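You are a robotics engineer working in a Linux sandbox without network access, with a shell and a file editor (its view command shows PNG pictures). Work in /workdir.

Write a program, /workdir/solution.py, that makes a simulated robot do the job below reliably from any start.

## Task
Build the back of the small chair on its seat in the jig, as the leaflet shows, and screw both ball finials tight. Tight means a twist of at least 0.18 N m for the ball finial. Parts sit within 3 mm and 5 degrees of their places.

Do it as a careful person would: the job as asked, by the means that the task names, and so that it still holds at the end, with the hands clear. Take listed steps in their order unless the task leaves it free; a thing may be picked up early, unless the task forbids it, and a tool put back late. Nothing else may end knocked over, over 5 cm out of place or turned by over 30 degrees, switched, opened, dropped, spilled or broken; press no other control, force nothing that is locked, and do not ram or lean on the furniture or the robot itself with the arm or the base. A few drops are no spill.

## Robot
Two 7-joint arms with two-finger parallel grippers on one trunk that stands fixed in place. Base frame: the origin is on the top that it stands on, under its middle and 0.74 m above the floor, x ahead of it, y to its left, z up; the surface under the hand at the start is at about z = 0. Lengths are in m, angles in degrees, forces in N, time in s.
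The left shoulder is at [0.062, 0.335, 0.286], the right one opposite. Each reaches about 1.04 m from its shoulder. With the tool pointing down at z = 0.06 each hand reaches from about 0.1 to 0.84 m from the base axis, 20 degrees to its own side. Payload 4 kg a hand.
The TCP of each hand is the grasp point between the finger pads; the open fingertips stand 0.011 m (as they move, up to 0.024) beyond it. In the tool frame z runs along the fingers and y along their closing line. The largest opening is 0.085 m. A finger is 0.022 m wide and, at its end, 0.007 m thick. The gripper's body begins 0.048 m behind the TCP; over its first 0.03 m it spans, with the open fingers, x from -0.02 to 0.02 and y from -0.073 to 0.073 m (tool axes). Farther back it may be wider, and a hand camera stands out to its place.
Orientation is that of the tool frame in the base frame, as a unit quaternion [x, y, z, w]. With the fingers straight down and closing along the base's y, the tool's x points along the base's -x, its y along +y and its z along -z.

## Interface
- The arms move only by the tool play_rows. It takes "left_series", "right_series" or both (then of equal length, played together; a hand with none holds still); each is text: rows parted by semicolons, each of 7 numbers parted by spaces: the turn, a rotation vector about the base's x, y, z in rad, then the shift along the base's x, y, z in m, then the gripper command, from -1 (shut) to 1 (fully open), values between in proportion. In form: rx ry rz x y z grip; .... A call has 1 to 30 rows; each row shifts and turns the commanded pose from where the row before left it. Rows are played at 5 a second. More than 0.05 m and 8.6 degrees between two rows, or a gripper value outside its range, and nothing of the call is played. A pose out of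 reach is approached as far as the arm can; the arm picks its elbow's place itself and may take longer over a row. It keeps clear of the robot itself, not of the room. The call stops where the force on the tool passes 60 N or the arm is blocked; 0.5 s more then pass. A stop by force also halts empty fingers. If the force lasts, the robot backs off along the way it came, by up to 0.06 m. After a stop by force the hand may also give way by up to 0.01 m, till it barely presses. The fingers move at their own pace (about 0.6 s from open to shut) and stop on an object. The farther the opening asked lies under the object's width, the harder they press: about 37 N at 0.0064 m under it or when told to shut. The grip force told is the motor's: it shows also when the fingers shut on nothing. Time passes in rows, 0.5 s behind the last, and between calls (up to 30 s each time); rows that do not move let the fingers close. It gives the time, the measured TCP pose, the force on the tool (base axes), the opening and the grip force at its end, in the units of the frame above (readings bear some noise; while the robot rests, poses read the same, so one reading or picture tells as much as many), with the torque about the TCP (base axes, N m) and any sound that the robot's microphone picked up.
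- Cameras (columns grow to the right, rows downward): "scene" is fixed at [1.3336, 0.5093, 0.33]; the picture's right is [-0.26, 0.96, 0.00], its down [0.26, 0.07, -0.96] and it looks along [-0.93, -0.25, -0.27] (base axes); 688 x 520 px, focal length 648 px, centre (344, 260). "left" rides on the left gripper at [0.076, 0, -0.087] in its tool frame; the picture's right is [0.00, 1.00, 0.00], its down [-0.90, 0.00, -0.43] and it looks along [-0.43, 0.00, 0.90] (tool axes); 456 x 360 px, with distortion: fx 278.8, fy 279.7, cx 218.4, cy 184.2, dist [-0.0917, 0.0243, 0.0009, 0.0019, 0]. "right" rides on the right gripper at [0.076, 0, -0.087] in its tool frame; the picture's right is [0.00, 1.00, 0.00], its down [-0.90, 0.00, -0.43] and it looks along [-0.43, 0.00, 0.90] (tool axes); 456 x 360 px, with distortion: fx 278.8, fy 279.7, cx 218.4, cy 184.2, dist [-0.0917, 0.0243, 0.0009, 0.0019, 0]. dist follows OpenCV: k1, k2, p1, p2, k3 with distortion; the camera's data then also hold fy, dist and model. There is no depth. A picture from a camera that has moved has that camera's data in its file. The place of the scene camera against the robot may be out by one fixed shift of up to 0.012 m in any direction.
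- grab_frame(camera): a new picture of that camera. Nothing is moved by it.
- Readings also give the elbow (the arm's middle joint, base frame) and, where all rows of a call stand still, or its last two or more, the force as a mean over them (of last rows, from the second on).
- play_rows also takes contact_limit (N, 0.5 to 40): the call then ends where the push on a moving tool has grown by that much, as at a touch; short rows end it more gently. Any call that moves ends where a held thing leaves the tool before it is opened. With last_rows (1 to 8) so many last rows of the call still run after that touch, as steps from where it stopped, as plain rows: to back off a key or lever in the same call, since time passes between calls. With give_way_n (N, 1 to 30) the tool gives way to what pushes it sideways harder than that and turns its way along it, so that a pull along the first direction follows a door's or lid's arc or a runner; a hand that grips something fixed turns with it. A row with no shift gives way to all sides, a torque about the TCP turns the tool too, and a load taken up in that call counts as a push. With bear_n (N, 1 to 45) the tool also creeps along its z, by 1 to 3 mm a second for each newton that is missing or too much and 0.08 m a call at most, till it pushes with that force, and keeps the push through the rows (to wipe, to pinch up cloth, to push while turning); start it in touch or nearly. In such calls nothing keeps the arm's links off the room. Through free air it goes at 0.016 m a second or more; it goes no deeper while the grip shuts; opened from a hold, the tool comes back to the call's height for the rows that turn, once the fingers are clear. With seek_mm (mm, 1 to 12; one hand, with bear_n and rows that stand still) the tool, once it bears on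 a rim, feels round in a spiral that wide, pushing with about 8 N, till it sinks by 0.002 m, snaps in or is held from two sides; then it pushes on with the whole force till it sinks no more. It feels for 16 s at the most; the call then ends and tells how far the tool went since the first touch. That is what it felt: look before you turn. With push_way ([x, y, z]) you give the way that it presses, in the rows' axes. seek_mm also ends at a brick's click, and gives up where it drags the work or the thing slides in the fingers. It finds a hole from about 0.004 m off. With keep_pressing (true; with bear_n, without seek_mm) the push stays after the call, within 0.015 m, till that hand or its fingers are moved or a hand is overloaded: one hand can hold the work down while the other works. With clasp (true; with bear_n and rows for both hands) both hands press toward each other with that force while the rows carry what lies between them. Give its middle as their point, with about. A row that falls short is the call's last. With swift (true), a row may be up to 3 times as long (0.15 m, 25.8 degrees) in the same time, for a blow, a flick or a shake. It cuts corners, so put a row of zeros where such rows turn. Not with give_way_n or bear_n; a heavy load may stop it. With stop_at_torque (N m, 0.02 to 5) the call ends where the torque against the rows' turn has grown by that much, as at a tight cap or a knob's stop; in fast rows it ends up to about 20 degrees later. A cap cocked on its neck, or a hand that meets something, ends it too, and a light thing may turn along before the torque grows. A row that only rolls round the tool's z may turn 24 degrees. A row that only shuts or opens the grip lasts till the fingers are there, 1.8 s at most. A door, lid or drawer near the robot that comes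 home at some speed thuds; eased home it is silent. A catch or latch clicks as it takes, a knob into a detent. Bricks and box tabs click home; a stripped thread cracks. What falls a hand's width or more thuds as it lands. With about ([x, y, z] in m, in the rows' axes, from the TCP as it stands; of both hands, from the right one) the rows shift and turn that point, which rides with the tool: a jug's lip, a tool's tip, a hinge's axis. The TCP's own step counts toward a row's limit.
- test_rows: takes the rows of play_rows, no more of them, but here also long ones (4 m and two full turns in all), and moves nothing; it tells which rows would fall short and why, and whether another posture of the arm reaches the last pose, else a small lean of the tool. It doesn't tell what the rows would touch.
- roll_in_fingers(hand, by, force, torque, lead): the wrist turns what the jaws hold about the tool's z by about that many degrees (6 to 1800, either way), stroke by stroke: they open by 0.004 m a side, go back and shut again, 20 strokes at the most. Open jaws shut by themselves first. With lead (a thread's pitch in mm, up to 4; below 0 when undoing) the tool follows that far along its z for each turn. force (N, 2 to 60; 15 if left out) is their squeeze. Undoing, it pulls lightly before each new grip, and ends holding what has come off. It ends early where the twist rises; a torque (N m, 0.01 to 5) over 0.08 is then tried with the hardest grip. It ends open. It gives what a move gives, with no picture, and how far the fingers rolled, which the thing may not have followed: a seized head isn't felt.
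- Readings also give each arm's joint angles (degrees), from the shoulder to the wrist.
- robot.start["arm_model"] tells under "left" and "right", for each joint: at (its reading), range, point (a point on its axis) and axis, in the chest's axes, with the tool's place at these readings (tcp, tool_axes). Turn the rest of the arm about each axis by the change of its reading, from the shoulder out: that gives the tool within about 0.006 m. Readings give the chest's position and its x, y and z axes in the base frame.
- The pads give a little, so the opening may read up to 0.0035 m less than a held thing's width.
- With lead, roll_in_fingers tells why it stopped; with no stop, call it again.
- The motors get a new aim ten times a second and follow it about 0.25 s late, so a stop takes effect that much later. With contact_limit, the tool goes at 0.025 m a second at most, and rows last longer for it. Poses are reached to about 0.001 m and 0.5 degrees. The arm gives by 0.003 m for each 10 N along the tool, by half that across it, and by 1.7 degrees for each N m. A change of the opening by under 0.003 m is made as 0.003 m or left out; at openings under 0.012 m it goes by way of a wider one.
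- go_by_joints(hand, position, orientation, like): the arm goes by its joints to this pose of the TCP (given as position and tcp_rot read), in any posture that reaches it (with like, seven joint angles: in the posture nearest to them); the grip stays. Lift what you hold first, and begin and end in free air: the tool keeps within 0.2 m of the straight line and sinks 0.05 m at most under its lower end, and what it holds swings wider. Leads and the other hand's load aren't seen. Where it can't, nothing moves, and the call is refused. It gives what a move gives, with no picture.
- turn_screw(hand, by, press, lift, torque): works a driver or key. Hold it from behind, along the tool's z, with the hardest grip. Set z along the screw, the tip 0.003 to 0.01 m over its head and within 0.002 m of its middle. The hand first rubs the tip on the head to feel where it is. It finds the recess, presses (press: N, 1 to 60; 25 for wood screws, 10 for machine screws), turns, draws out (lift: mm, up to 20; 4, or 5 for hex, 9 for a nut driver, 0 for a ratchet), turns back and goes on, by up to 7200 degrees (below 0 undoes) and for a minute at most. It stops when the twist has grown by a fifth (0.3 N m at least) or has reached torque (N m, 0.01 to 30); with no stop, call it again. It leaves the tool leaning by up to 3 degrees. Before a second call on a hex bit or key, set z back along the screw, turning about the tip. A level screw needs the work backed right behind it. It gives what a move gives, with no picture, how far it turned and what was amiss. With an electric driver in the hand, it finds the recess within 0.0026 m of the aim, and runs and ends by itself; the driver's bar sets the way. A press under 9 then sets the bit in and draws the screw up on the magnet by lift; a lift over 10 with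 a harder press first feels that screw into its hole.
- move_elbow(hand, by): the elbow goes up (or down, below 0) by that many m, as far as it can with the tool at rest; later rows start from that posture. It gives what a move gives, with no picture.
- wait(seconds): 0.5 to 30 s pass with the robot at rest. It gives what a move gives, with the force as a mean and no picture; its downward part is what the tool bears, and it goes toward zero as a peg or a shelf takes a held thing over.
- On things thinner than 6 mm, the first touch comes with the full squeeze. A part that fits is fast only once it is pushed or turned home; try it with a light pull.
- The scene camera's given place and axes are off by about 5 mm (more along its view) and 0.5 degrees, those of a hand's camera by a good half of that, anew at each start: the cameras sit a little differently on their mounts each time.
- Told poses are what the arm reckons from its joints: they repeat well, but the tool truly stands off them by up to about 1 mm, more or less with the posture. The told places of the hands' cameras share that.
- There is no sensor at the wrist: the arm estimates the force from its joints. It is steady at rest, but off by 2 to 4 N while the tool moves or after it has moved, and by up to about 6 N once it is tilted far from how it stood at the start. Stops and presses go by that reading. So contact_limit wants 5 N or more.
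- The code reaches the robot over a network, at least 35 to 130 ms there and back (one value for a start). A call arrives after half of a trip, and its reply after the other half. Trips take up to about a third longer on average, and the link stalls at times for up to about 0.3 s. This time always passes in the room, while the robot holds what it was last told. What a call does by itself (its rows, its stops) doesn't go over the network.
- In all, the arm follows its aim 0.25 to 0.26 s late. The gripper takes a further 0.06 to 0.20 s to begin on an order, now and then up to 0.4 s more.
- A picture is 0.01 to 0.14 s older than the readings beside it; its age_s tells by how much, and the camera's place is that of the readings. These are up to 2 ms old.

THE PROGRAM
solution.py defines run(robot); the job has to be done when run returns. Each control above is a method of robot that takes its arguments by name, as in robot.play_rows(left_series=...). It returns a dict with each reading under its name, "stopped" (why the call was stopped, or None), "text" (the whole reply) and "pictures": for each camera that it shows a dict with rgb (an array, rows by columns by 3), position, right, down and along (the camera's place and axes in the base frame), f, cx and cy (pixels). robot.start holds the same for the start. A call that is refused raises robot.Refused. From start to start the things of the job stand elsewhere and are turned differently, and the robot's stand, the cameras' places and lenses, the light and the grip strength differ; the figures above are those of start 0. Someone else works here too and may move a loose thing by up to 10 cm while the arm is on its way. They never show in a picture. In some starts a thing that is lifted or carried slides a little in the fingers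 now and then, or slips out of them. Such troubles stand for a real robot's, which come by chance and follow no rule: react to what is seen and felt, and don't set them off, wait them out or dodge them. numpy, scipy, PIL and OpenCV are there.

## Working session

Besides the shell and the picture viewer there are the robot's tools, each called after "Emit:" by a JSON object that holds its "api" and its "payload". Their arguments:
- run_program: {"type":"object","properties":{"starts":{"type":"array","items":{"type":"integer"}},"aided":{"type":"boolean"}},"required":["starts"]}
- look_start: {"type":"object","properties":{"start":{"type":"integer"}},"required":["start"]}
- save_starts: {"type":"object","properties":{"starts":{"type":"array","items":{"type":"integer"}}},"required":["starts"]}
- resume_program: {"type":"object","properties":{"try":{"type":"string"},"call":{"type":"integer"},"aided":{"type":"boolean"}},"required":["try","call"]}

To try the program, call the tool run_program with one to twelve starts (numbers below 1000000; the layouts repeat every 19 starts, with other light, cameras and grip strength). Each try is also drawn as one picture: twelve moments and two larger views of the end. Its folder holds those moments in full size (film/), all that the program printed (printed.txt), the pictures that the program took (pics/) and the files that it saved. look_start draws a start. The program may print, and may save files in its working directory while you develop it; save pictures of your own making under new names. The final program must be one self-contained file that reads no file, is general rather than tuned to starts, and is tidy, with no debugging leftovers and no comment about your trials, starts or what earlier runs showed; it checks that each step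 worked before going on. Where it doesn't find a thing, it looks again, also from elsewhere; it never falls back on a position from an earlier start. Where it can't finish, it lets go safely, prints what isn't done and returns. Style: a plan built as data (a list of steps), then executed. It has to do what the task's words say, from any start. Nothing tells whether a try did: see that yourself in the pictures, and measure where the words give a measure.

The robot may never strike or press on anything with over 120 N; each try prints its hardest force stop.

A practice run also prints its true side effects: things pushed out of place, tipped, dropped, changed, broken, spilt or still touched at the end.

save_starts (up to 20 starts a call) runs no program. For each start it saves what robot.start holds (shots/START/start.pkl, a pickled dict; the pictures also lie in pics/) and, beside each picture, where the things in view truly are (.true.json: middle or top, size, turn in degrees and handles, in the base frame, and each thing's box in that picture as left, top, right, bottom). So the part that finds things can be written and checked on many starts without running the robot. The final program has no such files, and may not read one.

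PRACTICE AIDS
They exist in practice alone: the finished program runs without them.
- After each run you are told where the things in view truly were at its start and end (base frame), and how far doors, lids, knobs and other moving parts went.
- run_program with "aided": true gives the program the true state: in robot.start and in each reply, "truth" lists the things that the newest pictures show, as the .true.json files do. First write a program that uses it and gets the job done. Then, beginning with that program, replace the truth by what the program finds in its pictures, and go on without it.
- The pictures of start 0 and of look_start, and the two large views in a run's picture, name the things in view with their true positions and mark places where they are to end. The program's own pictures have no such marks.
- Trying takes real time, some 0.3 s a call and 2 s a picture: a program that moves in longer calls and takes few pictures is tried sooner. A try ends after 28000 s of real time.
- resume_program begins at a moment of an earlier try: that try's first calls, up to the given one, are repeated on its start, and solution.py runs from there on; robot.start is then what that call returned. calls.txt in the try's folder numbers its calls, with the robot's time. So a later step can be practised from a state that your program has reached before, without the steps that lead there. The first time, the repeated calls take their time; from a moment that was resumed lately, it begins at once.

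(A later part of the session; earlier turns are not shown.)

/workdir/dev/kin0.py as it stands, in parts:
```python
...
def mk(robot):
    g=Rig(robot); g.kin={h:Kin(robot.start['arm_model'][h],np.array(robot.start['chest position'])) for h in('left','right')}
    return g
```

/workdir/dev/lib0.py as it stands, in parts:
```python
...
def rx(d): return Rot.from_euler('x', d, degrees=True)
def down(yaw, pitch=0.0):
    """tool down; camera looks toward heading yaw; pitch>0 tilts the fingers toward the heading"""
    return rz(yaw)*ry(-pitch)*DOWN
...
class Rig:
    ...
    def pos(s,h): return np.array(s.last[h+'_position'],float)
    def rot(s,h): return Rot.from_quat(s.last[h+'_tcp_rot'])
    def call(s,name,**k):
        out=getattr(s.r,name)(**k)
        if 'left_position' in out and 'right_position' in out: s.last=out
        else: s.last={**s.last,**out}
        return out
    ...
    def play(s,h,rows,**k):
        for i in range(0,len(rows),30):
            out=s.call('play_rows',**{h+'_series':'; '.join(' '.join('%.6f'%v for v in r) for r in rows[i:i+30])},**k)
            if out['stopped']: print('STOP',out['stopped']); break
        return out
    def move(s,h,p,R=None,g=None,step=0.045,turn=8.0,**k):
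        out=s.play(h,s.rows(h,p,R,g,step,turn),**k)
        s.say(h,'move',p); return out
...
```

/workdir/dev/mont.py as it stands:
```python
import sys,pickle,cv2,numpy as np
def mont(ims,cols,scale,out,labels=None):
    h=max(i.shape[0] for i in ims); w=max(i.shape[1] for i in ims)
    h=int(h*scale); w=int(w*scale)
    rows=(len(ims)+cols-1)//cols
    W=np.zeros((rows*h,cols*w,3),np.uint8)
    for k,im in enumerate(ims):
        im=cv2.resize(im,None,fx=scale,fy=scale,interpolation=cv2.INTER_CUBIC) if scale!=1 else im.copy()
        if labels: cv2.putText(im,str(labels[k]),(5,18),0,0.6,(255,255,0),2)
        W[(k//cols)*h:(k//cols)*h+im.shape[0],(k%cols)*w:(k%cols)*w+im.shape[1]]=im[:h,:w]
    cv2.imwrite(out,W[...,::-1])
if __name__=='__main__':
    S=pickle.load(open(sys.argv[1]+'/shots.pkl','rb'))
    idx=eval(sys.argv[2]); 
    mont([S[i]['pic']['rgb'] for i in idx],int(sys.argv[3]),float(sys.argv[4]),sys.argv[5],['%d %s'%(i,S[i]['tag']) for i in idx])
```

```bash
cd /workdir; cat runs/005*/printed.txt | cut -c1-220;  python3 dev/mont.py runs/005_start0 "[0,1,2,3,4,6,7]" 4 1.1 /tmp/a.png
```

```text
move right t 1.0 pos [ 0.3745 -0.0291  0.3359] err [-0.7 -0.2  0.6] F [0.8, 0.4, -1.0] T [0.0, 0.25, -0.09] w 0.0852 0.1 q [39.1, 17.3, -6.3, 80.6, 1.9, 82.1, 134.7]
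move right t 4.0 pos [ 0.3998 -0.4501  0.3594] err [-0.2 -0.1 -0.6] F [1.5, 0.7, -0.8] T [-0.11, 0.31, -0.05] w 0.0852 0.1 q [0.4, 6.4, 23.1, 90.4, -2.6, 83.8, 122.9]
move left t 6.2 pos [0.4192 0.2996 0.3297] err [-0.8 -0.4 -0.3] F [-0.7, -0.2, 1.2] T [-0.02, -0.14, 0.04] w 0.0852 0.0 q [39.2, 7.6, 40.1, 95.7, -5.0, 78.4, -118.3]
move left t 8.8 pos [0.3005 0.0997 0.33  ] err [ 0.5 -0.3  0. ] F [3.6, -0.5, 2.6] T [0.0, 0.51, 0.07] w 0.0852 0.0 q [58.7, 3.4, 16.1, 98.9, -0.7, 78.2, -87.5]
move left t 10.7 pos [0.17   0.0007 0.3   ] err [0.3 0.8 0. ] F [0.3, 1.4, 0.7] T [-0.2, 0.03, -0.06] w 0.0428 0.1 q [73.3, 6.3, 2.3, 101.2, -0.4, 72.4, -116.0]
zero left t 11.5 pos [0.17   0.0007 0.3001] err [0.3 0.8 0.1] F [0.2, 1.4, 0.7] T [-0.21, 0.02, -0.06] w 0.0428 0.0 q [73.3, 6.3, 2.4, 101.2, -0.4, 72.4, -116.0]
zero left t 12.3 pos [0.1701 0.0007 0.3   ] err [0.4 0.8 0. ] F [0.3, 1.4, 0.7] T [-0.21, 0.02, -0.06] w 0.0428 0.0 q [73.3, 6.3, 2.4, 101.2, -0.4, 72.4, -116.0]
zero left t 13.2 pos [0.1701 0.0007 0.3   ] err [0.4 0.8 0. ] F [0.3, 1.3, 0.7] T [-0.2, 0.03, -0.06] w 0.0428 0.1 q [73.3, 6.3, 2.4, 101.2, -0.4, 72.4, -116.0]
   err [0.4 0.8 0. ] [-0.15  0.06  0.18]
   err [-0.3 -0.5  0.1] [-0.15  0.06  0.18]
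   err [ 0.2  0.5 -0.1] [-0.08 -0.41 -0.33]
   err [-0.5  0.5  0.1] [-0.26  0.02  0.18]
0.3 left t 17.2 pos [ 0.1705 -0.0002  0.2996] err [ 0.8 -0.1 -0.4] F [-0.3, -0.1, 0.6] T [-0.15, -0.05, -0.05] w 0.0428 0.0 q [73.2, 6.8, 2.3, 100.7, -0.4, 72.9, -116.0]
0.3 left t 18.0 pos [ 0.1705 -0.0002  0.2996] err [ 0.8 -0.1 -0.4] F [-0.2, -0.1, 0.6] T [-0.15, -0.05, -0.05] w 0.0428 0.1 q [73.2, 6.8, 2.3, 100.7, -0.4, 72.9, -116.0]
0.3 left t 18.8 pos [ 0.1712 -0.0006  0.2995] err [ 1.5 -0.5 -0.5] F [0.3, 0.5, 1.0] T [-0.24, 0.0, 0.01] w 0.0428 0.1 q [73.2, 6.9, 2.3, 100.6, -0.4, 72.9, -115.9]
0.3 left t 19.7 pos [ 0.1708 -0.0006  0.2998] err [ 1.1 -0.5 -0.2] F [0.4, 0.2, 1.1] T [-0.2, 0.01, 0.01] w 0.0428 0.0 q [73.2, 6.9, 2.3, 100.6, -0.4, 72.9, -116.0]
0.3 left t 20.5 pos [ 0.1719 -0.0003  0.2997] err [ 2.2 -0.2 -0.3] F [0.2, 0.4, 1.0] T [-0.07, -0.03, 0.05] w 0.0428 0.1 q [73.1, 6.9, 2.4, 100.6, -0.4, 72.9, -115.8]
   err [ 2.2 -0.2 -0.3] [0.38 0.28 0.18]
   err [ 0.1 -0.8 -0.4] [-0.15  0.06 -0.33]
   err [-0.8  0.5  0.5] [-0.12 -0.3   0.13]
   err [ 0.9 -0.  -0.1] [0.27 0.24 0.03]
move left t 25.7 pos [0.1698 0.0004 0.1967] err [ 0.1  0.5 -0.3] F [0.1, 0.2, 0.1] T [0.0, -0.06, 0.04] w 0.0428 0.1 q [76.8, 13.2, 6.2, 113.9, -1.3, 53.1, -115.0]
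   err [ 0.1  0.5 -0.3] [ 0.13 -0.32  0.03]
   err [ 0.2  0.6 -0.1] [0.06 0.15 0.03]
   err [ 0.3 -0.3  0. ] [0.06 0.15 0.03]
   err [ 0.3 -0.3 -0.1] [0.06 0.15 0.03]
grip left t 30.2 pos [0.1686 0.     0.1969] err None F [0.3, 1.3, 0.9] T [-0.23, 0.0, -0.02] w 0.0164 36.5 q [76.9, 13.1, 6.1, 113.9, -1.4, 53.1, -115.0]
move left t 32.4 pos [0.17   0.0002 0.2275] err [0.3 0.3 0.5] F [0.1, -0.6, 0.6] T [0.04, 0.02, 0.04] w 0.0164 36.6 q [76.7, 10.6, 6.1, 110.5, -1.0, 58.9, -115.2]
move left t 33.4 pos [0.1701 0.     0.2672] err [0.4 0.1 0.2] F [0.6, -0.2, 2.7] T [-0.01, 0.06, 0.08] w 0.0164 36.9 q [76.2, 8.0, 5.9, 105.5, -1.2, 66.5, -114.9]
move left t 37.0 pos [0.4529 0.2905 0.2602] err [0.4 0.6 0.2] F [-0.6, -0.7, 3.4] T [0.09, -0.23, 0.01] w 0.0164 36.7 q [31.7, 15.6, 33.7, 99.5, -9.3, 67.6, -40.4]
move left t 38.2 pos [0.4523 0.2891 0.2319] err [-0.2 -0.8 -0.1] F [-1.2, 0.4, 1.6] T [0.02, -0.24, 0.06] w 0.0164 36.7 q [31.1, 17.4, 32.9, 102.9, -10.6, 62.7, -39.4]
   err [-0.2 -0.8 -0.1] [-0.06 -0.15 -0.08]
   err [ 0.4  0.3 -0.4] [-0.06 -0.15 -0.08]
   err [-0.5 -0.1  0.7] [-0.06 -0.15 -0.08]
   err [-0.3  0.  -0.6] [-0.22  0.53 -0.08]
move left t 42.5 pos [0.4521 0.2897 0.2299] err [-0.4 -0.2 -0.1] F [-0.7, -0.6, 2.3] T [0.0, -0.16, -0.03] w 0.0164 36.9 q [31.3, 17.7, 33.0, 103.0, -10.2, 62.5, -39.8]
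move left t 43.3 pos [0.4532 0.2902 0.2276] err [ 0.7  0.3 -0.4] F [-1.8, -0.3, 2.3] T [0.01, -0.31, 0.19] w 0.0164 37.0 q [30.8, 17.8, 32.9, 103.2, -10.9, 62.1, -39.4]
move left t 44.2 pos [0.4524 0.2896 0.2267] err [-0.1 -0.3  0.7] F [-0.3, -0.1, 1.9] T [-0.01, -0.1, 0.02] w 0.0164 36.4 q [30.8, 17.7, 32.8, 103.5, -10.8, 61.9, -39.0]
move left t 45.0 pos [0.4523 0.2899 0.224 ] err [-0.2  0.   0. ] F [0.7, 0.6, 1.4] T [-0.11, 0.0, 0.07] w 0.0164 36.8 q [30.7, 18.0, 32.7, 103.8, -11.0, 61.4, -38.9]
move left t 45.8 pos [0.4524 0.2898 0.2213] err [-0.1 -0.1 -0.7] F [0.1, 0.9, 1.8] T [-0.13, -0.17, 0.07] w 0.0164 36.8 q [30.6, 18.2, 32.6, 104.0, -11.1, 61.0, -38.8]
move left t 46.6 pos [0.4523 0.29   0.2202] err [-0.2  0.1  0.2] F [0.4, 1.7, 2.1] T [-0.28, -0.03, 0.14] w 0.0164 36.6 q [30.5, 18.3, 32.6, 104.2, -11.2, 60.8, -38.7]
move left t 47.4 pos [0.4523 0.2901 0.2181] err [-0.2  0.2  0.1] F [1.0, 1.0, 2.7] T [-0.2, 0.0, 0.12] w 0.0164 36.3 q [30.5, 18.4, 32.5, 104.4, -11.3, 60.4, -38.6]
move left t 48.2 pos [0.4532 0.2894 0.2159] err [ 0.7 -0.5 -0.1] F [0.3, 0.6, 2.1] T [-0.03, -0.08, 0.1] w 0.0164 37.0 q [30.4, 18.8, 32.5, 104.4, -11.4, 60.2, -38.6]
move left t 49.1 pos [0.4523 0.2903 0.2143] err [-0.2  0.4  0.3] F [1.1, -0.5, 2.4] T [0.05, 0.0, 0.04] w 0.0164 37.1 q [30.1, 18.5, 32.5, 105.0, -11.9, 59.6, -38.4]
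move left t 49.9 pos [0.453  0.2893 0.2117] err [ 0.5 -0.6 -0.3] F [0.4, -0.7, 2.5] T [-0.06, -0.06, 0.17] w 0.0164 36.9 q [30.4, 19.0, 32.3, 104.9, -11.6, 59.4, -38.4]
move left t 50.7 pos [0.4516 0.2902 0.2103] err [-0.9  0.3  0.3] F [1.7, -0.5, 1.7] T [-0.09, -0.07, 0.09] w 0.0164 37.2 q [30.2, 18.8, 32.3, 105.6, -11.8, 58.8, -38.1]
move left t 51.8 pos [0.4537 0.2897 0.21  ] err [ 1.2 -0.2  2. ] F [0.7, 1.3, 6.0] T [-0.28, 0.02, -0.07] w 0.0164 37.0 q [30.2, 19.4, 32.3, 104.7, -11.7, 59.5, -38.3]
move left t 52.6 pos [0.4524 0.2899 0.21  ] err [-0.1  0.   4. ] F [0.4, 0.5, 15.0] T [-0.08, 0.08, -0.04] w 0.0164 37.1 q [30.5, 18.8, 32.4, 105.6, -11.4, 58.4, -38.6]
t: 69.4
left_position: [0.4534, 0.2906, 0.2086]
left_tcp_rot: [0.925, 0.38, 0.0, 0.0]
left_force: [-0.7, -2.3, 10.8]
left_mean force: [0.15, 0.16, 9.5]
left_ft_torque: [0.15, -0.17, -0.05]
left_width: 0.0164
left_grip_force: 37.4
left_joint angles: [29.1, 19.2, 31.1, 105.2, -11.5, 58.8, -38.0]
left_elbow: [0.1869, 0.2672, 0.682]
right_position: [0.3998, -0.4503, 0.3594]
right_tcp_rot: [0.642, 0.767, 0.0, 0.0]
right_force: [1.7, 0.7, -0.9]
right_mean force: [1.68, 0.64, -0.92]
right_ft_torque: [-0.11, 0.35, -0.08]
right_width: 0.0852
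right_grip_force: 0.1
right_joint angles: [0.4, 6.4, 23.1, 90.4, -2.5, 83.7, 123.0]
right_elbow: [0.109, -0.3359, 0.7039]
left joints allow a turn about the tool's z of: [290.0, -190.0]
the left tool went since the first touch: [0.0011, 0.0009, -0.0013]
chest position: [0.0001, -0.0001, 0.2858]
chest axes: [[1.0, 0.0, 0.0001], [0.0, 1.0, 0.0001], [-0.0001, -0.0001, 1.0]]
grip left t 71.1 pos [0.4536 0.2905 0.2085] err None F [0.2, -1.4, 2.4] T [0.13, -0.13, 0.06] w 0.04 0.0 q [29.1, 19.3, 31.1, 105.0, -11.5, 59.0, -38.1]
move left t 72.5 pos [0.4521 0.2911 0.2854] err [-1.5  0.6 -3.1] F [-0.2, -0.7, 2.3] T [-0.02, -0.19, -0.07] w 0.04 0.0 q [30.8, 13.8, 32.0, 96.6, -7.4, 71.5, -42.4]Traceback (most recent call last):
  File "/workdir/dev/mont.py", line 15, in <module>
    mont([S[i]['pic']['rgb'] for i in idx],int(sys.argv[3]),float(sys.argv[4]),sys.argv[5],['%d %s'%(i,S[i]['tag']) for i in idx])
    ~~~~^^^^^^^^^^^^^^^^^^^^^^^^^^^^^^^^^^^^^^^^^^^^^^^^^^^^^^^^^^^^^^^^^^^^^^^^^^^^^^^^^^^^^^^^^^^^^^^^^^^^^^^^^^^^^^^^^^^^^^^^^^
  File "/workdir/dev/mont.py", line 10, in mont
    W[(k//cols)*h:(k//cols)*h+im.shape[0],(k%cols)*w:(k%cols)*w+im.shape[1]]=im[:h,:w]
    ~^^^^^^^^^^^^^^^^^^^^^^^^^^^^^^^^^^^^^^^^^^^^^^^^^^^^^^^^^^^^^^^^^^^^^^^
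ValueError: could not broadcast input array from shape (396,501,3) into shape (396,502,3)
```

```bash
cd /workdir; sed -i 's/cv2.resize(im,None,fx=scale,fy=scale,/cv2.resize(im,(int(im.shape[1]*scale),int(im.shape[0]*scale)),/' dev/mont.py;  python3 dev/mont.py runs/005_start0 "[0,1,2,3,4,6,7]" 4 1.1 /tmp/a.png
cat > dev/e3.py <<'E'
SEAT=np.array([0.4313,0.1343,0]); U=np.array([1,1,0])/2**.5; V=np.array([-1,1,0])/2**.5
def S(u,v,z): return SEAT+u*U+v*V+[0,0,z]
class C:
    def __init__(s,g,h): s.g=g; s.h=h; s.p=g.pos(h); s.R=g.rot(h)
    def to(s,p,R=None,n=None,tail=0,tag='',**k):
        R=s.R if R is None else R
        d=p-s.p; w=(R*s.R.inv()).as_rotvec()
        n=n or max(1,math.ceil(np.linalg.norm(d)/.045),math.ceil(np.degrees(np.linalg.norm(w))/8))
        s.g.play(s.h,[[*(w/n),*(d/n),1]]*n+[[0,0,0,0,0,0,1]]*tail,**k)
        s.p=np.array(p); s.R=R; s.rep(tag)
    def rep(s,tag):
        g,h=s.g,s.h; L=g.last
        e=g.pos(h)-s.p; w=np.degrees((g.rot(h)*s.R.inv()).as_rotvec())
        tip=g.pos(h)+g.rot(h).apply([0,0,.2])-s.p-s.R.apply([0,0,.2])
        print('%-8s'%tag,L['t'],'e',np.round(e*1000,1),'w',np.round(w,2),'tip',np.round(tip*1000,1),'F',L[h+'_force'],L[h+'_ft_torque'],L[h+'_joint angles'])
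def run(robot):
    g=mk(robot); h='left'
    g.move('right',g.pos('right')+[0,0,0.05])
    g.move('right',[0.4,-0.45,0.36],down(-80))
    c=C(g,h)
    c.to(np.array([0.42,0.3,0.33]),down(-60))
    c.to(S(0,0.095,0.3),down(-135))
    p=S(0,0.095,0.23)
    for i in range(4):
        c.to(p,tag='down'); c.to(p+[0,0,.03],tag='up')
    for i in range(3):
        c.to(p,n=15,tag='sdown'); c.to(p+[0,0,.03],n=15,tag='sup')
    for i in range(3):
        c.to(p,n=3,tail=6,tag='tdown'); c.to(p+[0,0,.03],n=3,tail=6,tag='tup')
    for i in range(12): c.to(c.p-[0,0,0.001],tag='z-1')
    for i in range(12): c.to(c.p+[0.0003,0,0],tag='x.3')
    for i in range(12): c.to(c.p-[0.0003,0,0],tag='-x.3')
    for i in range(12): c.to(c.p+[0,0.0003,0],tag='y.3')
    for i in range(12): c.to(c.p,rx(0.1)*c.R,tag='rx.1')
    for i in range(3): g.call('wait',seconds=2); c.rep('wait')
    c.to(c.p-[0,0,.02],n=4,tag='cl',contact_limit=10)
    c.to(c.p+[0,0,.02],n=4,tag='gw',give_way_n=5)
    c.to(c.p-[0,0,.02],n=4,tag='plain')
    c.to(c.p+[0,0,.02],n=4,tag='plain')
E
cat dev/lib0.py dev/kin0.py dev/e3.py > solution.py
```

```text
(no output)
```

Emit:
{"api": "run_program", "payload": {"starts": [0]}}

```text
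start 0: the program ran to its end; ended at 114 s after 91 calls; force stops 0; side effects: none; picture: runs/006_start0/film.png
truly, at the start (base frame, m): chair post middle [0.12, -0.049, 0.123], turned 45.0 degrees; chair post middle [0.17, 0.0, 0.123], turned 45.0 degrees; lower back rail middle [0.611, 0.271, 0.01], turned -44.0 degrees; turned spindle middle [0.144, -0.117, 0.084], turned 45.0 degrees; turned spindle middle [0.175, -0.086, 0.084], turned 45.0 degrees; turned spindle middle [0.206, -0.055, 0.084], turned 45.0 degrees; turned spindle middle [0.238, -0.024, 0.084], turned 45.0 degrees; vase splat middle [0.24, -0.12, 0.084], turned 45.0 degrees; arched crest rail middle [0.699, 0.371, 0.023], turned -67.0 degrees; ball finial middle [0.853, 0.418, 0.013], turned -98.0 degrees; ball finial middle [0.391, 0.351, 0.013], turned 32.0 degrees; leaflet middle [0.41, 0.599, 0.133], turned 39.0 degrees; small chair seat middle [0.431, 0.134, 0.025], turned 45.0 degrees
truly, at the end (base frame, m): chair post middle [0.12, -0.049, 0.123], turned 45.0 degrees; chair post middle [0.17, 0.0, 0.123], turned 45.0 degrees; lower back rail middle [0.611, 0.271, 0.01], turned -44.0 degrees; turned spindle middle [0.144, -0.117, 0.084], turned 45.0 degrees; turned spindle middle [0.175, -0.086, 0.084], turned 45.0 degrees; turned spindle middle [0.206, -0.055, 0.084], turned 45.0 degrees; turned spindle middle [0.238, -0.024, 0.084], turned 45.0 degrees; vase splat middle [0.24, -0.12, 0.084], turned 45.0 degrees; arched crest rail middle [0.699, 0.371, 0.023], turned -67.0 degrees; ball finial middle [0.853, 0.418, 0.013], turned -98.0 degrees; ball finial middle [0.391, 0.351, 0.013], turned 32.0 degrees; small chair seat middle [0.431, 0.134,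 0.025], turned 45.0 degrees; leaflet middle [0.41, 0.599, 0.133], turned 39.0 degrees
.21 -0.17 -0.08] tip [ 0.1 -1.  -0.5] F [1.9, -1.9, 1.9] [0.27, 0.09, 0.0] [43.5, 6.6, 23.7, 111.6, -2.8, 62.2, -63.5]
rx.1     94.6 e [-0.5 -0.4 -0.6] w [ 0.12  0.01 -0.08] tip [-0.5  0.  -0.6] F [1.9, -1.9, 1.4] [0.22, 0.21, 0.08] [43.7, 6.9, 23.6, 111.4, -2.5, 62.6, -64.0]
rx.1     95.4 e [-0.5 -0.3 -0.5] w [ 0.02  0.01 -0.08] tip [-0.5 -0.2 -0.5] F [1.9, -2.1, 1.3] [0.26, 0.21, 0.08] [43.7, 6.9, 23.6, 111.4, -2.5, 62.6, -64.0]
rx.1     96.2 e [-0.5 -0.3 -0.5] w [-0.08  0.01 -0.08] tip [-0.5 -0.6 -0.5] F [1.9, -2.0, 1.4] [0.23, 0.23, 0.07] [43.7, 6.9, 23.6, 111.4, -2.5, 62.6, -64.0]
rx.1     97.0 e [-0.5 -0.3 -0.6] w [-0.18  0.01 -0.08] tip [-0.5 -0.9 -0.6] F [1.9, -2.0, 1.3] [0.24, 0.21, 0.07] [43.7, 6.9, 23.6, 111.4, -2.5, 62.6, -64.0]
rx.1     97.8 e [-0.5 -0.4 -0.5] w [-0.28  0.01 -0.08] tip [-0.5 -1.4 -0.5] F [1.8, -2.1, 1.4] [0.24, 0.2, 0.07] [43.7, 6.9, 23.6, 111.4, -2.5, 62.6, -64.0]
rx.1     98.6 e [-0.5 -0.5 -0.6] w [ 0.19  0.12 -0.08] tip [-0.9  0.2 -0.6] F [2.1, -1.6, 1.8] [0.19, 0.3, 0.11] [44.0, 7.1, 23.5, 111.1, -2.1, 62.9, -64.5]
rx.1     99.4 e [-0.5 -0.4 -0.6] w [ 0.09  0.12 -0.08] tip [-0.9 -0.1 -0.6] F [2.2, -1.5, 1.7] [0.18, 0.33, 0.11] [43.9, 7.1, 23.5, 111.1, -2.1, 62.9, -64.5]
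rx.1     100.2 e [-0.5 -0.4 -0.6] w [-0.01  0.12 -0.08] tip [-0.9 -0.4 -0.6] F [2.1, -1.5, 1.7] [0.17, 0.31, 0.12] [43.9, 7.1, 23.5, 111.1, -2.1, 62.9, -64.5]
wait     102.8 e [-0.5 -0.4 -0.6] w [-0.01  0.12 -0.08] tip [-0.9 -0.4 -0.6] F [2.2, -1.5, 1.7] [0.17, 0.32, 0.12] [43.9, 7.1, 23.5, 111.1, -2.1, 62.9, -64.5]
wait     105.5 e [-0.5 -0.4 -0.6] w [-0.01  0.12 -0.08] tip [-0.9 -0.4 -0.6] F [2.2, -1.5, 1.7] [0.17, 0.31, 0.11] [43.9, 7.1, 23.5, 111.1, -2.1, 62.9, -64.5]
wait     108.1 e [-0.5 -0.4 -0.6] w [-0.01  0.12 -0.08] tip [-0.9 -0.4 -0.6] F [2.0, -1.5, 1.8] [0.17, 0.31, 0.11] [43.9, 7.1, 23.5, 111.1, -2.1, 62.9, -64.5]
cl       109.5 e [-0.3 -0.7 -0.5] w [-0.01  0.12 -0.08] tip [-0.7 -0.7 -0.5] F [0.0, 1.8, 3.8] [-0.28, -0.04, -0.01] [46.8, 8.9, 27.3, 113.6, -3.6, 59.1, -62.9]
gw       110.9 e [-0.2  0.1 -0.5] w [-0.12  0.08 -0.08] tip [-0.5 -0.3 -0.5] F [0.5, 1.1, 1.3] [-0.14, -0.06, 0.03] [47.0, 7.2, 27.2, 111.2, -2.6, 62.8, -63.7]
plain    112.3 e [-0.4  0.1 -0.1] w [-0.01  0.12 -0.08] tip [-0.8  0.1 -0.1] F [0.6, -0.3, 3.1] [0.01, -0.04, 0.03] [46.5, 8.8, 26.9, 113.6, -3.5, 59.2, -62.9]
plain    113.7 e [-0.5 -0.3 -0.5] w [-0.12  0.08 -0.08] tip [-0.8 -0.7 -0.5] F [1.7, -0.3, 0.8] [0.03, 0.14, -0.05] [46.8, 7.2, 26.8, 111.2, -2.5, 62.9, -63.9]
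```

```bash
cd /workdir; cat runs/006*/printed.txt | cut -c1-220
```

```text
move right t 1.0 pos [ 0.3746 -0.0291  0.3355] err [-0.6 -0.2  0.2] F [0.9, 0.5, -1.0] T [-0.02, 0.26, -0.06] w 0.0852 0.1 q [39.1, 17.3, -6.3, 80.6, 1.9, 82.1, 134.7]
move right t 3.8 pos [ 0.4005 -0.4506  0.359 ] err [ 0.5 -0.6 -1. ] F [1.4, 1.1, -0.8] T [-0.19, 0.33, -0.04] w 0.0852 0.1 q [0.2, 6.6, 23.3, 90.3, -3.0, 83.9, 123.3]
         6.0 e [-0.7  0.3 -0.3] w [ 0.24 -0.27 -0.16] tip [ 0.2  1.1 -0.3] F [-0.4, -0.7, 0.6] [0.13, -0.15, -0.11] [39.3, 7.5, 40.1, 95.7, -4.7, 78.3, -118.4]
         8.6 e [-0.6 -0.6 -0.2] w [ 0.19 -0.17 -0.33] tip [-0.   0.1 -0.2] F [2.4, -0.6, 1.5] [-0.07, 0.21, 0.0] [45.7, 3.8, 24.5, 104.4, -1.4, 72.2, -65.5]
down     9.6 e [ 0.1 -0.2 -0.9] w [ 0.11  0.04 -0.08] tip [-0.1  0.2 -0.9] F [1.1, -0.6, 2.4] [0.26, 0.07, 0.01] [43.8, 8.4, 24.0, 113.5, -3.8, 58.9, -63.0]
up       10.5 e [-0.3  0.1 -0.1] w [ 0.09 -0.21 -0.08] tip [ 0.4  0.4 -0.1] F [0.8, -0.1, -0.1] [-0.04, 0.12, -0.15] [44.3, 5.9, 23.8, 109.9, -2.5, 64.5, -64.4]
down     11.3 e [-0.3 -0.4 -0.4] w [ 0.11  0.04 -0.08] tip [-0.5 -0.  -0.4] F [-0.4, 1.0, 1.8] [-0.17, -0.22, 0.13] [43.5, 8.3, 23.5, 113.5, -3.7, 58.9, -63.2]
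up       12.1 e [-0.2  0.1  0.4] w [ 0.09 -0.21 -0.08] tip [0.5 0.4 0.4] F [-0.6, 0.9, -0.6] [-0.07, -0.08, -0.02] [43.9, 5.9, 23.3, 109.8, -2.4, 64.6, -64.5]
down     12.9 e [ 0.2 -0.3 -0.4] w [ 0.15 -0.06 -0.08] tip [ 0.4  0.2 -0.4] F [-0.5, 0.3, 2.2] [-0.15, -0.1, -0.05] [47.0, 8.5, 27.7, 113.6, -4.4, 59.0, -62.2]
up       13.8 e [-0.8  0.1  0. ] w [ 0.09 -0.21 -0.08] tip [-0.1  0.4  0. ] F [0.2, 1.3, -0.1] [-0.13, 0.04, -0.02] [47.5, 5.9, 27.4, 110.1, -2.9, 64.5, -64.0]
down     14.6 e [-0.1 -0.1 -0.5] w [ 0.11  0.04 -0.08] tip [-0.3  0.3 -0.5] F [-0.5, 0.7, 1.7] [-0.08, -0.19, -0.02] [46.5, 8.4, 27.1, 113.6, -4.3, 58.9, -62.4]
up       15.4 e [-0.9  0.   0.3] w [ 0.09 -0.21 -0.08] tip [-0.2  0.3  0.3] F [1.5, -0.4, 2.1] [0.07, 0.11, -0.04] [47.1, 5.8, 26.8, 110.0, -2.8, 64.6, -64.1]
sdown    19.0 e [-0.2  0.   0.3] w [ 0.19 -0.17 -0.08] tip [0.4 0.7 0.3] F [0.9, -1.2, 2.1] [0.01, 0.05, 0.03] [46.1, 8.3, 26.6, 113.6, -4.2, 59.0, -62.5]
sup      22.6 e [-0.6 -0.1  0. ] w [ 0.09 -0.21 -0.08] tip [0.1 0.2 0. ] F [-1.0, 0.3, 1.0] [-0.07, -0.18, 0.0] [46.5, 6.0, 26.3, 110.0, -2.8, 64.6, -64.1]
sdown    26.2 e [-0.5 -0.7 -0.3] w [ 0.19 -0.17 -0.08] tip [ 0.1  0.  -0.3] F [0.7, 1.7, 2.0] [-0.3, -0.16, -0.02] [45.7, 8.4, 26.0, 113.6, -4.1, 58.9, -62.7]
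sup      29.8 e [-0.  -0.1 -0.2] w [ 0.19 -0.17 -0.08] tip [ 0.6  0.6 -0.2] F [-0.1, 0.9, 0.2] [-0.24, -0.01, -0.12] [46.0, 6.1, 25.8, 109.9, -2.7, 64.6, -64.1]
sdown    33.4 e [ 0.1 -0.4 -0.2] w [ 0.19 -0.17 -0.08] tip [ 0.7  0.3 -0.2] F [0.9, -0.8, 4.5] [0.14, 0.15, 0.13] [45.2, 8.3, 25.5, 113.5, -4.0, 58.9, -62.8]
sup      37.0 e [-0.5  0.  -0.1] w [ 0.09 -0.21 -0.08] tip [ 0.2  0.3 -0.1] F [-0.1, -0.3, 2.8] [-0.04, -0.09, 0.05] [45.6, 6.0, 25.2, 109.9, -2.7, 64.5, -64.2]
tdown    39.4 e [-0.5 -0.3 -0.5] w [ 0.19 -0.17 -0.08] tip [ 0.1  0.4 -0.5] F [-0.5, 0.6, 2.4] [-0.05, -0.15, -0.09] [44.7, 8.3, 25.0, 113.7, -3.9, 58.8, -62.9]
tup      41.9 e [-0.3  0.2 -0.4] w [ 0.19 -0.17 -0.08] tip [ 0.3  0.9 -0.4] F [-1.1, 0.9, 0.2] [-0.07, -0.29, -0.02] [45.1, 6.1, 24.7, 109.9, -2.6, 64.6, -64.2]
tdown    44.3 e [-0.2 -0.4  0. ] w [ 0.19 -0.17 -0.08] tip [0.4 0.3 0. ] F [-1.1, 0.8, 4.3] [-0.03, -0.22, 0.05] [44.3, 8.2, 24.5, 113.5, -3.8, 58.9, -63.0]
tup      46.7 e [-0.2 -0.1 -0.4] w [ 0.19 -0.17 -0.08] tip [ 0.4  0.6 -0.4] F [0.5, 0.0, 1.1] [-0.07, 0.0, 0.0] [44.6, 6.0, 24.2, 109.9, -2.6, 64.6, -64.4]
tdown    49.1 e [-0.2 -0.7 -0.3] w [ 0.19 -0.17 -0.08] tip [ 0.4  0.  -0.3] F [0.3, -0.2, 1.7] [0.04, -0.02, 0.03] [43.9, 8.3, 23.9, 113.5, -3.8, 58.9, -63.1]
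tup      51.5 e [-0.5  0.2 -0.3] w [ 0.19 -0.17 -0.08] tip [ 0.1  0.9 -0.3] F [-0.1, 0.1, 1.5] [-0.06, -0.15, -0.01] [44.2, 6.0, 23.7, 109.9, -2.5, 64.6, -64.4]
z-1      52.3 e [-0.4  0.1 -0.4] w [ 0.19 -0.17 -0.08] tip [ 0.2  0.8 -0.4] F [-0.9, -0.4, 2.1] [0.07, -0.18, 0.07] [44.1, 6.1, 23.7, 110.0, -2.5, 64.4, -64.4]
z-1      53.1 e [-0.4  0.2 -0.3] w [ 0.19 -0.17 -0.08] tip [ 0.2  0.9 -0.3] F [-1.5, -0.2, 2.4] [0.05, -0.23, 0.08] [44.1, 6.1, 23.7, 110.1, -2.6, 64.2, -64.3]
z-1      53.9 e [-0.3 -1.  -0.5] w [ 0.19 -0.17 -0.08] tip [ 0.3 -0.3 -0.5] F [-1.1, 0.8, 1.6] [0.0, -0.19, 0.07] [44.2, 6.3, 23.7, 110.2, -2.6, 64.0, -64.4]
z-1      54.8 e [-0.3 -0.9 -0.6] w [ 0.19 -0.17 -0.08] tip [ 0.3 -0.2 -0.6] F [-1.3, 1.4, 1.9] [-0.12, -0.19, 0.06] [44.1, 6.4, 23.6, 110.3, -2.7, 63.8, -64.3]
z-1      55.6 e [-0.  -0.6 -0.6] w [ 0.19 -0.17 -0.08] tip [ 0.6  0.1 -0.6] F [-1.1, 1.6, 3.1] [-0.17, -0.19, 0.05] [44.1, 6.4, 23.6, 110.5, -2.7, 63.6, -64.3]
z-1      56.4 e [-0.2 -0.6 -0.8] w [ 0.19 -0.17 -0.08] tip [ 0.4  0.1 -0.8] F [-1.6, 1.3, 3.0] [-0.11, -0.25, 0.02] [44.1, 6.5, 23.6, 110.6, -2.8, 63.4, -64.3]
z-1      57.2 e [-0.2 -0.5  0.2] w [ 0.19 -0.17 -0.08] tip [0.4 0.2 0.2] F [-1.6, 1.2, 3.1] [-0.12, -0.24, 0.02] [44.1, 6.5, 23.6, 110.6, -2.7, 63.4, -64.3]
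z-1      58.0 e [-0.3 -0.9  0.3] w [ 0.19 -0.17 -0.08] tip [ 0.3 -0.2  0.3] F [-1.6, 0.4, 3.3] [-0.08, -0.26, 0.03] [44.1, 6.6, 23.6, 110.7, -2.8, 63.2, -64.2]
z-1      58.8 e [ 0.1 -0.7  0.3] w [ 0.19 -0.17 -0.08] tip [0.7 0.  0.3] F [-1.9, 0.0, 2.7] [-0.1, -0.39, -0.03] [44.0, 6.7, 23.6, 110.9, -2.8, 63.0, -64.2]
z-1      59.6 e [-0.3 -0.6  0.2] w [ 0.19 -0.17 -0.08] tip [0.3 0.1 0.2] F [-1.8, -0.5, 1.7] [0.08, -0.39, -0.03] [44.0, 6.7, 23.6, 111.0, -2.9, 62.8, -64.1]
z-1      60.4 e [-0.1 -0.7 -0.1] w [ 0.19 -0.17 -0.08] tip [ 0.5  0.  -0.1] F [-1.5, -0.5, 2.2] [-0.01, -0.24, 0.09] [44.0, 6.8, 23.6, 111.2, -2.9, 62.6, -64.1]
z-1      61.2 e [-0.5 -0.6 -0.1] w [ 0.19 -0.17 -0.08] tip [ 0.1  0.1 -0.1] F [-1.3, 0.6, 2.6] [-0.13, -0.29, 0.02] [44.0, 6.9, 23.6, 111.3, -2.9, 62.4, -64.1]
x.3      62.1 e [-0.7 -0.6  0. ] w [ 0.19 -0.17 -0.08] tip [-0.1  0.1  0. ] F [-1.3, 0.5, 2.7] [-0.13, -0.29, 0.01] [44.0, 6.9, 23.6, 111.3, -2.9, 62.4, -64.1]
x.3      62.9 e [-0.1 -0.3  0.1] w [ 0.19 -0.17 -0.08] tip [0.5 0.4 0.1] F [-1.7, 0.8, 3.2] [-0.18, -0.31, 0.02] [43.8, 7.0, 23.6, 111.2, -3.0, 62.4, -63.9]
x.3      63.7 e [-0.4 -0.3  0.1] w [ 0.19 -0.17 -0.08] tip [0.2 0.4 0.1] F [-1.5, 0.7, 3.3] [-0.18, -0.28, 0.02] [43.9, 7.0, 23.6, 111.2, -3.0, 62.4, -63.9]
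x.3      64.5 e [-0.7 -0.3  0.1] w [ 0.19 -0.17 -0.08] tip [-0.1  0.4  0.1] F [-1.5, 0.7, 3.2] [-0.16, -0.29, 0.02] [43.9, 7.0, 23.6, 111.2, -3.0, 62.4, -63.9]
x.3      65.3 e [-1.  -0.3  0.1] w [ 0.19 -0.17 -0.08] tip [-0.4  0.4  0.1] F [-1.6, 0.7, 3.3] [-0.16, -0.3, 0.01] [43.9, 7.0, 23.6, 111.2, -3.0, 62.4, -63.9]
x.3      66.1 e [-0.1 -0.2 -0.1] w [ 0.19 -0.17 -0.08] tip [ 0.5  0.5 -0.1] F [-1.7, 0.7, 3.1] [-0.09, -0.35, -0.04] [43.7, 7.1, 23.7, 111.1, -3.0, 62.4, -63.7]
x.3      66.9 e [-0.5 -0.3 -0.1] w [ 0.19 -0.17 -0.08] tip [ 0.1  0.4 -0.1] F [-1.5, 0.7, 3.0] [-0.09, -0.3, -0.04] [43.7, 7.1, 23.7, 111.1, -3.0, 62.4, -63.7]
x.3      67.7 e [-0.8 -0.3  0. ] w [ 0.19 -0.17 -0.08] tip [-0.2  0.4  0. ] F [-1.6, 0.6, 3.0] [-0.08, -0.33, -0.03] [43.7, 7.1, 23.7, 111.1, -3.0, 62.4, -63.7]
x.3      68.6 e [-0.2  0.1 -0.1] w [ 0.19 -0.17 -0.08] tip [ 0.4  0.8 -0.1] F [-1.5, 0.1, 3.3] [-0.1, -0.27, -0.05] [43.6, 7.2, 23.7, 110.9, -3.1, 62.4, -63.6]
x.3      69.4 e [-0.6  0.1 -0.1] w [ 0.19 -0.17 -0.08] tip [-0.   0.8 -0.1] F [-1.6, 0.1, 3.3] [-0.1, -0.28, -0.06] [43.6, 7.2, 23.7, 111.0, -3.1, 62.4, -63.6]
x.3      70.2 e [-0.8  0.1 -0.1] w [ 0.19 -0.17 -0.08] tip [-0.2  0.8 -0.1] F [-1.7, 0.1, 3.4] [-0.08, -0.29, -0.04] [43.6, 7.2, 23.7, 111.0, -3.1, 62.4, -63.6]
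x.3      71.0 e [ 0.1 -0.7 -0.1] w [ 0.19 -0.17 -0.08] tip [ 0.7  0.  -0.1] F [-1.7, 0.6, 2.7] [-0.1, -0.25, 0.06] [43.6, 7.4, 23.7, 110.7, -3.2, 62.5, -63.5]
-x.3     71.8 e [-0.  -0.5  0. ] w [ 0.19 -0.17 -0.08] tip [0.6 0.2 0. ] F [-1.7, 0.6, 2.8] [-0.12, -0.27, 0.04] [43.6, 7.3, 23.7, 110.8, -3.1, 62.5, -63.6]
-x.3     72.6 e [ 0.3 -0.5  0. ] w [ 0.19 -0.17 -0.08] tip [0.9 0.2 0. ] F [-1.7, 0.6, 2.7] [-0.09, -0.28, 0.02] [43.6, 7.3, 23.7, 110.8, -3.1, 62.5, -63.6]
-x.3     73.5 e [-0.4 -0.7  0. ] w [ 0.19 -0.17 -0.08] tip [0.2 0.  0. ] F [-1.4, 0.5, 3.2] [-0.06, -0.25, -0.05] [43.7, 7.2, 23.6, 110.9, -3.1, 62.4, -63.7]
-x.3     74.3 e [-0.1 -0.7  0. ] w [ 0.19 -0.17 -0.08] tip [0.5 0.  0. ] F [-1.3, 0.5, 3.2] [-0.06, -0.24, -0.04] [43.7, 7.2, 23.6, 110.9, -3.1, 62.4, -63.7]
-x.3     75.1 e [ 0.2 -0.7  0. ] w [ 0.19 -0.17 -0.08] tip [0.8 0.  0. ] F [-1.3, 0.4, 3.1] [-0.05, -0.24, -0.04] [43.7, 7.2, 23.6, 110.9, -3.1, 62.4, -63.7]
-x.3     75.9 e [-0.3 -0.1 -0.2] w [ 0.19 -0.17 -0.08] tip [ 0.3  0.6 -0.2] F [-1.0, 0.6, 2.3] [-0.11, -0.16, 0.02] [43.7, 7.1, 23.6, 111.1, -3.0, 62.4, -63.7]
-x.3     76.7 e [ 0.1 -0.1 -0.4] w [ 0.19 -0.17 -0.08] tip [ 0.7  0.6 -0.4] F [-1.1, 0.6, 2.2] [-0.11, -0.17, 0.04] [43.7, 7.1, 23.6, 111.1, -3.0, 62.4, -63.7]
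-x.3     77.5 e [-0.6 -0.4 -0.3] w [ 0.19 -0.17 -0.08] tip [-0.   0.3 -0.3] F [-0.9, 0.0, 2.2] [-0.06, -0.19, -0.03] [43.8, 7.0, 23.6, 111.2, -3.0, 62.3, -63.9]
-x.3     78.3 e [-0.2 -0.3 -0.3] w [ 0.19 -0.17 -0.08] tip [ 0.4  0.4 -0.3] F [-0.8, 0.0, 2.3] [-0.04, -0.14, -0.04] [43.8, 7.0, 23.6, 111.2, -3.0, 62.3, -63.9]
-x.3     79.1 e [ 0.1 -0.3 -0.3] w [ 0.19 -0.17 -0.08] tip [ 0.7  0.4 -0.3] F [-0.9, 0.0, 2.2] [-0.05, -0.17, -0.03] [43.8, 7.0, 23.6, 111.2, -3.0, 62.3, -63.9]
-x.3     79.9 e [ 0.4 -0.3 -0.3] w [ 0.19 -0.17 -0.08] tip [ 1.   0.4 -0.3] F [-0.8, 0.0, 2.2] [-0.05, -0.16, -0.03] [43.8, 7.0, 23.6, 111.2, -3.0, 62.3, -63.9]
-x.3     80.8 e [-0.3 -0.6 -0.3] w [ 0.19 -0.17 -0.08] tip [ 0.3  0.1 -0.3] F [-0.6, 0.0, 2.1] [-0.06, -0.15, 0.01] [43.9, 6.9, 23.5, 111.4, -2.9, 62.3, -64.1]
y.3      81.6 e [-0.8  0.  -0.3] w [ 0.19 -0.17 -0.08] tip [-0.2  0.7 -0.3] F [0.0, -0.1, 1.9] [-0.04, -0.12, 0.05] [43.8, 6.8, 23.6, 111.5, -2.9, 62.3, -64.0]
y.3      82.4 e [-0.8 -0.3 -0.2] w [ 0.19 -0.17 -0.08] tip [-0.2  0.4 -0.2] F [0.0, 0.0, 1.9] [-0.06, -0.12, 0.04] [43.8, 6.8, 23.6, 111.4, -2.9, 62.3, -64.0]
y.3      83.2 e [-0.8 -0.6 -0.3] w [ 0.19 -0.17 -0.08] tip [-0.2  0.1 -0.3] F [0.1, -0.1, 1.9] [-0.05, -0.11, 0.04] [43.8, 6.8, 23.6, 111.4, -2.9, 62.3, -64.0]
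y.3      84.0 e [-0.8 -0.9 -0.2] w [ 0.19 -0.17 -0.08] tip [-0.2 -0.2 -0.2] F [0.1, -0.1, 1.9] [-0.03, -0.12, 0.05] [43.8, 6.8, 23.6, 111.4, -2.9, 62.3, -64.0]
y.3      84.8 e [ 0.2 -0.1 -0.2] w [ 0.19 -0.17 -0.08] tip [ 0.8  0.6 -0.2] F [-0.1, -0.6, 2.1] [0.07, -0.18, -0.01] [43.6, 6.8, 23.6, 111.4, -2.9, 62.3, -63.7]
y.3      85.6 e [ 0.1 -0.4 -0.3] w [ 0.19 -0.17 -0.08] tip [ 0.7  0.3 -0.3] F [-0.1, -0.7, 2.1] [0.07, -0.17, -0.01] [43.6, 6.8, 23.6, 111.4, -2.9, 62.3, -63.7]
y.3      86.5 e [ 0.1 -0.7 -0.3] w [ 0.19 -0.17 -0.08] tip [ 0.7  0.  -0.3] F [-0.1, -0.6, 2.0] [0.06, -0.16, -0.01] [43.6, 6.8, 23.6, 111.4, -2.9, 62.3, -63.7]
y.3      87.3 e [-0.3  0.1 -0.4] w [ 0.19 -0.17 -0.08] tip [ 0.3  0.8 -0.4] F [1.4, -1.4, 2.2] [0.19, -0.04, 0.03] [43.6, 6.7, 23.7, 111.5, -2.9, 62.3, -63.6]
y.3      88.1 e [-0.4 -0.2 -0.4] w [ 0.19 -0.17 -0.08] tip [ 0.2  0.5 -0.4] F [1.4, -1.5, 2.1] [0.2, -0.03, 0.02] [43.6, 6.7, 23.7, 111.5, -2.9, 62.3, -63.6]
y.3      88.9 e [-0.4 -0.5 -0.4] w [ 0.19 -0.17 -0.08] tip [ 0.2  0.2 -0.4] F [1.4, -1.5, 2.2] [0.2, -0.04, 0.01] [43.6, 6.7, 23.7, 111.5, -2.9, 62.3, -63.6]
y.3      89.7 e [-0.4 -0.9 -0.4] w [ 0.19 -0.17 -0.08] tip [ 0.2 -0.2 -0.4] F [1.4, -1.4, 2.1] [0.19, -0.03, 0.01] [43.6, 6.7, 23.7, 111.5, -2.9, 62.3, -63.6]
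y.3      90.5 e [-0.5 -0.2 -0.5] w [ 0.19 -0.17 -0.08] tip [ 0.1  0.5 -0.5] F [1.9, -2.0, 2.0] [0.3, 0.08, 0.01] [43.5, 6.6, 23.7, 111.6, -2.8, 62.2, -63.5]
rx.1     91.3 e [-0.5 -0.3 -0.5] w [ 0.09 -0.17 -0.08] tip [ 0.1  0.1 -0.5] F [1.9, -2.0, 1.9] [0.29, 0.07, 0.01] [43.5, 6.6, 23.7, 111.6, -2.8, 62.2, -63.5]
rx.1     92.1 e [-0.5 -0.3 -0.5] w [-0.01 -0.17 -0.08] tip [ 0.1 -0.3 -0.5] F [1.9, -1.9, 2.1] [0.28, 0.08, 0.01] [43.5, 6.6, 23.7, 111.6, -2.9, 62.2, -63.5]
rx.1     92.9 e [-0.5 -0.3 -0.5] w [-0.11 -0.17 -0.08] tip [ 0.1 -0.6 -0.5] F [1.9, -1.9, 2.0] [0.28, 0.08, 0.0] [43.5, 6.6, 23.7, 111.6, -2.8, 62.2, -63.5]
rx.1     93.8 e [-0.5 -0.3 -0.5] w [-0.21 -0.17 -0.08] tip [ 0.1 -1.  -0.5] F [1.9, -1.9, 1.9] [0.27, 0.09, 0.0] [43.5, 6.6, 23.7, 111.6, -2.8, 62.2, -63.5]
rx.1     94.6 e [-0.5 -0.4 -0.6] w [ 0.12  0.01 -0.08] tip [-0.5  0.  -0.6] F [1.9, -1.9, 1.4] [0.22, 0.21, 0.08] [43.7, 6.9, 23.6, 111.4, -2.5, 62.6, -64.0]
rx.1     95.4 e [-0.5 -0.3 -0.5] w [ 0.02  0.01 -0.08] tip [-0.5 -0.2 -0.5] F [1.9, -2.1, 1.3] [0.26, 0.21, 0.08] [43.7, 6.9, 23.6, 111.4, -2.5, 62.6, -64.0]
rx.1     96.2 e [-0.5 -0.3 -0.5] w [-0.08  0.01 -0.08] tip [-0.5 -0.6 -0.5] F [1.9, -2.0, 1.4] [0.23, 0.23, 0.07] [43.7, 6.9, 23.6, 111.4, -2.5, 62.6, -64.0]
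rx.1     97.0 e [-0.5 -0.3 -0.6] w [-0.18  0.01 -0.08] tip [-0.5 -0.9 -0.6] F [1.9, -2.0, 1.3] [0.24, 0.21, 0.07] [43.7, 6.9, 23.6, 111.4, -2.5, 62.6, -64.0]
rx.1     97.8 e [-0.5 -0.4 -0.5] w [-0.28  0.01 -0.08] tip [-0.5 -1.4 -0.5] F [1.8, -2.1, 1.4] [0.24, 0.2, 0.07] [43.7, 6.9, 23.6, 111.4, -2.5, 62.6, -64.0]
rx.1     98.6 e [-0.5 -0.5 -0.6] w [ 0.19  0.12 -0.08] tip [-0.9  0.2 -0.6] F [2.1, -1.6, 1.8] [0.19, 0.3, 0.11] [44.0, 7.1, 23.5, 111.1, -2.1, 62.9, -64.5]
rx.1     99.4 e [-0.5 -0.4 -0.6] w [ 0.09  0.12 -0.08] tip [-0.9 -0.1 -0.6] F [2.2, -1.5, 1.7] [0.18, 0.33, 0.11] [43.9, 7.1, 23.5, 111.1, -2.1, 62.9, -64.5]
rx.1     100.2 e [-0.5 -0.4 -0.6] w [-0.01  0.12 -0.08] tip [-0.9 -0.4 -0.6] F [2.1, -1.5, 1.7] [0.17, 0.31, 0.12] [43.9, 7.1, 23.5, 111.1, -2.1, 62.9, -64.5]
wait     102.8 e [-0.5 -0.4 -0.6] w [-0.01  0.12 -0.08] tip [-0.9 -0.4 -0.6] F [2.2, -1.5, 1.7] [0.17, 0.32, 0.12] [43.9, 7.1, 23.5, 111.1, -2.1, 62.9, -64.5]
wait     105.5 e [-0.5 -0.4 -0.6] w [-0.01  0.12 -0.08] tip [-0.9 -0.4 -0.6] F [2.2, -1.5, 1.7] [0.17, 0.31, 0.11] [43.9, 7.1, 23.5, 111.1, -2.1, 62.9, -64.5]
wait     108.1 e [-0.5 -0.4 -0.6] w [-0.01  0.12 -0.08] tip [-0.9 -0.4 -0.6] F [2.0, -1.5, 1.8] [0.17, 0.31, 0.11] [43.9, 7.1, 23.5, 111.1, -2.1, 62.9, -64.5]
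cl       109.5 e [-0.3 -0.7 -0.5] w [-0.01  0.12 -0.08] tip [-0.7 -0.7 -0.5] F [0.0, 1.8, 3.8] [-0.28, -0.04, -0.01] [46.8, 8.9, 27.3, 113.6, -3.6, 59.1, -62.9]
gw       110.9 e [-0.2  0.1 -0.5] w [-0.12  0.08 -0.08] tip [-0.5 -0.3 -0.5] F [0.5, 1.1, 1.3] [-0.14, -0.06, 0.03] [47.0, 7.2, 27.2, 111.2, -2.6, 62.8, -63.7]
plain    112.3 e [-0.4  0.1 -0.1] w [-0.01  0.12 -0.08] tip [-0.8  0.1 -0.1] F [0.6, -0.3, 3.1] [0.01, -0.04, 0.03] [46.5, 8.8, 26.9, 113.6, -3.5, 59.2, -62.9]
plain    113.7 e [-0.5 -0.3 -0.5] w [-0.12  0.08 -0.08] tip [-0.8 -0.7 -0.5] F [1.7, -0.3, 0.8] [0.03, 0.14, -0.05] [46.8, 7.2, 26.8, 111.2, -2.5, 62.9, -63.9]
```

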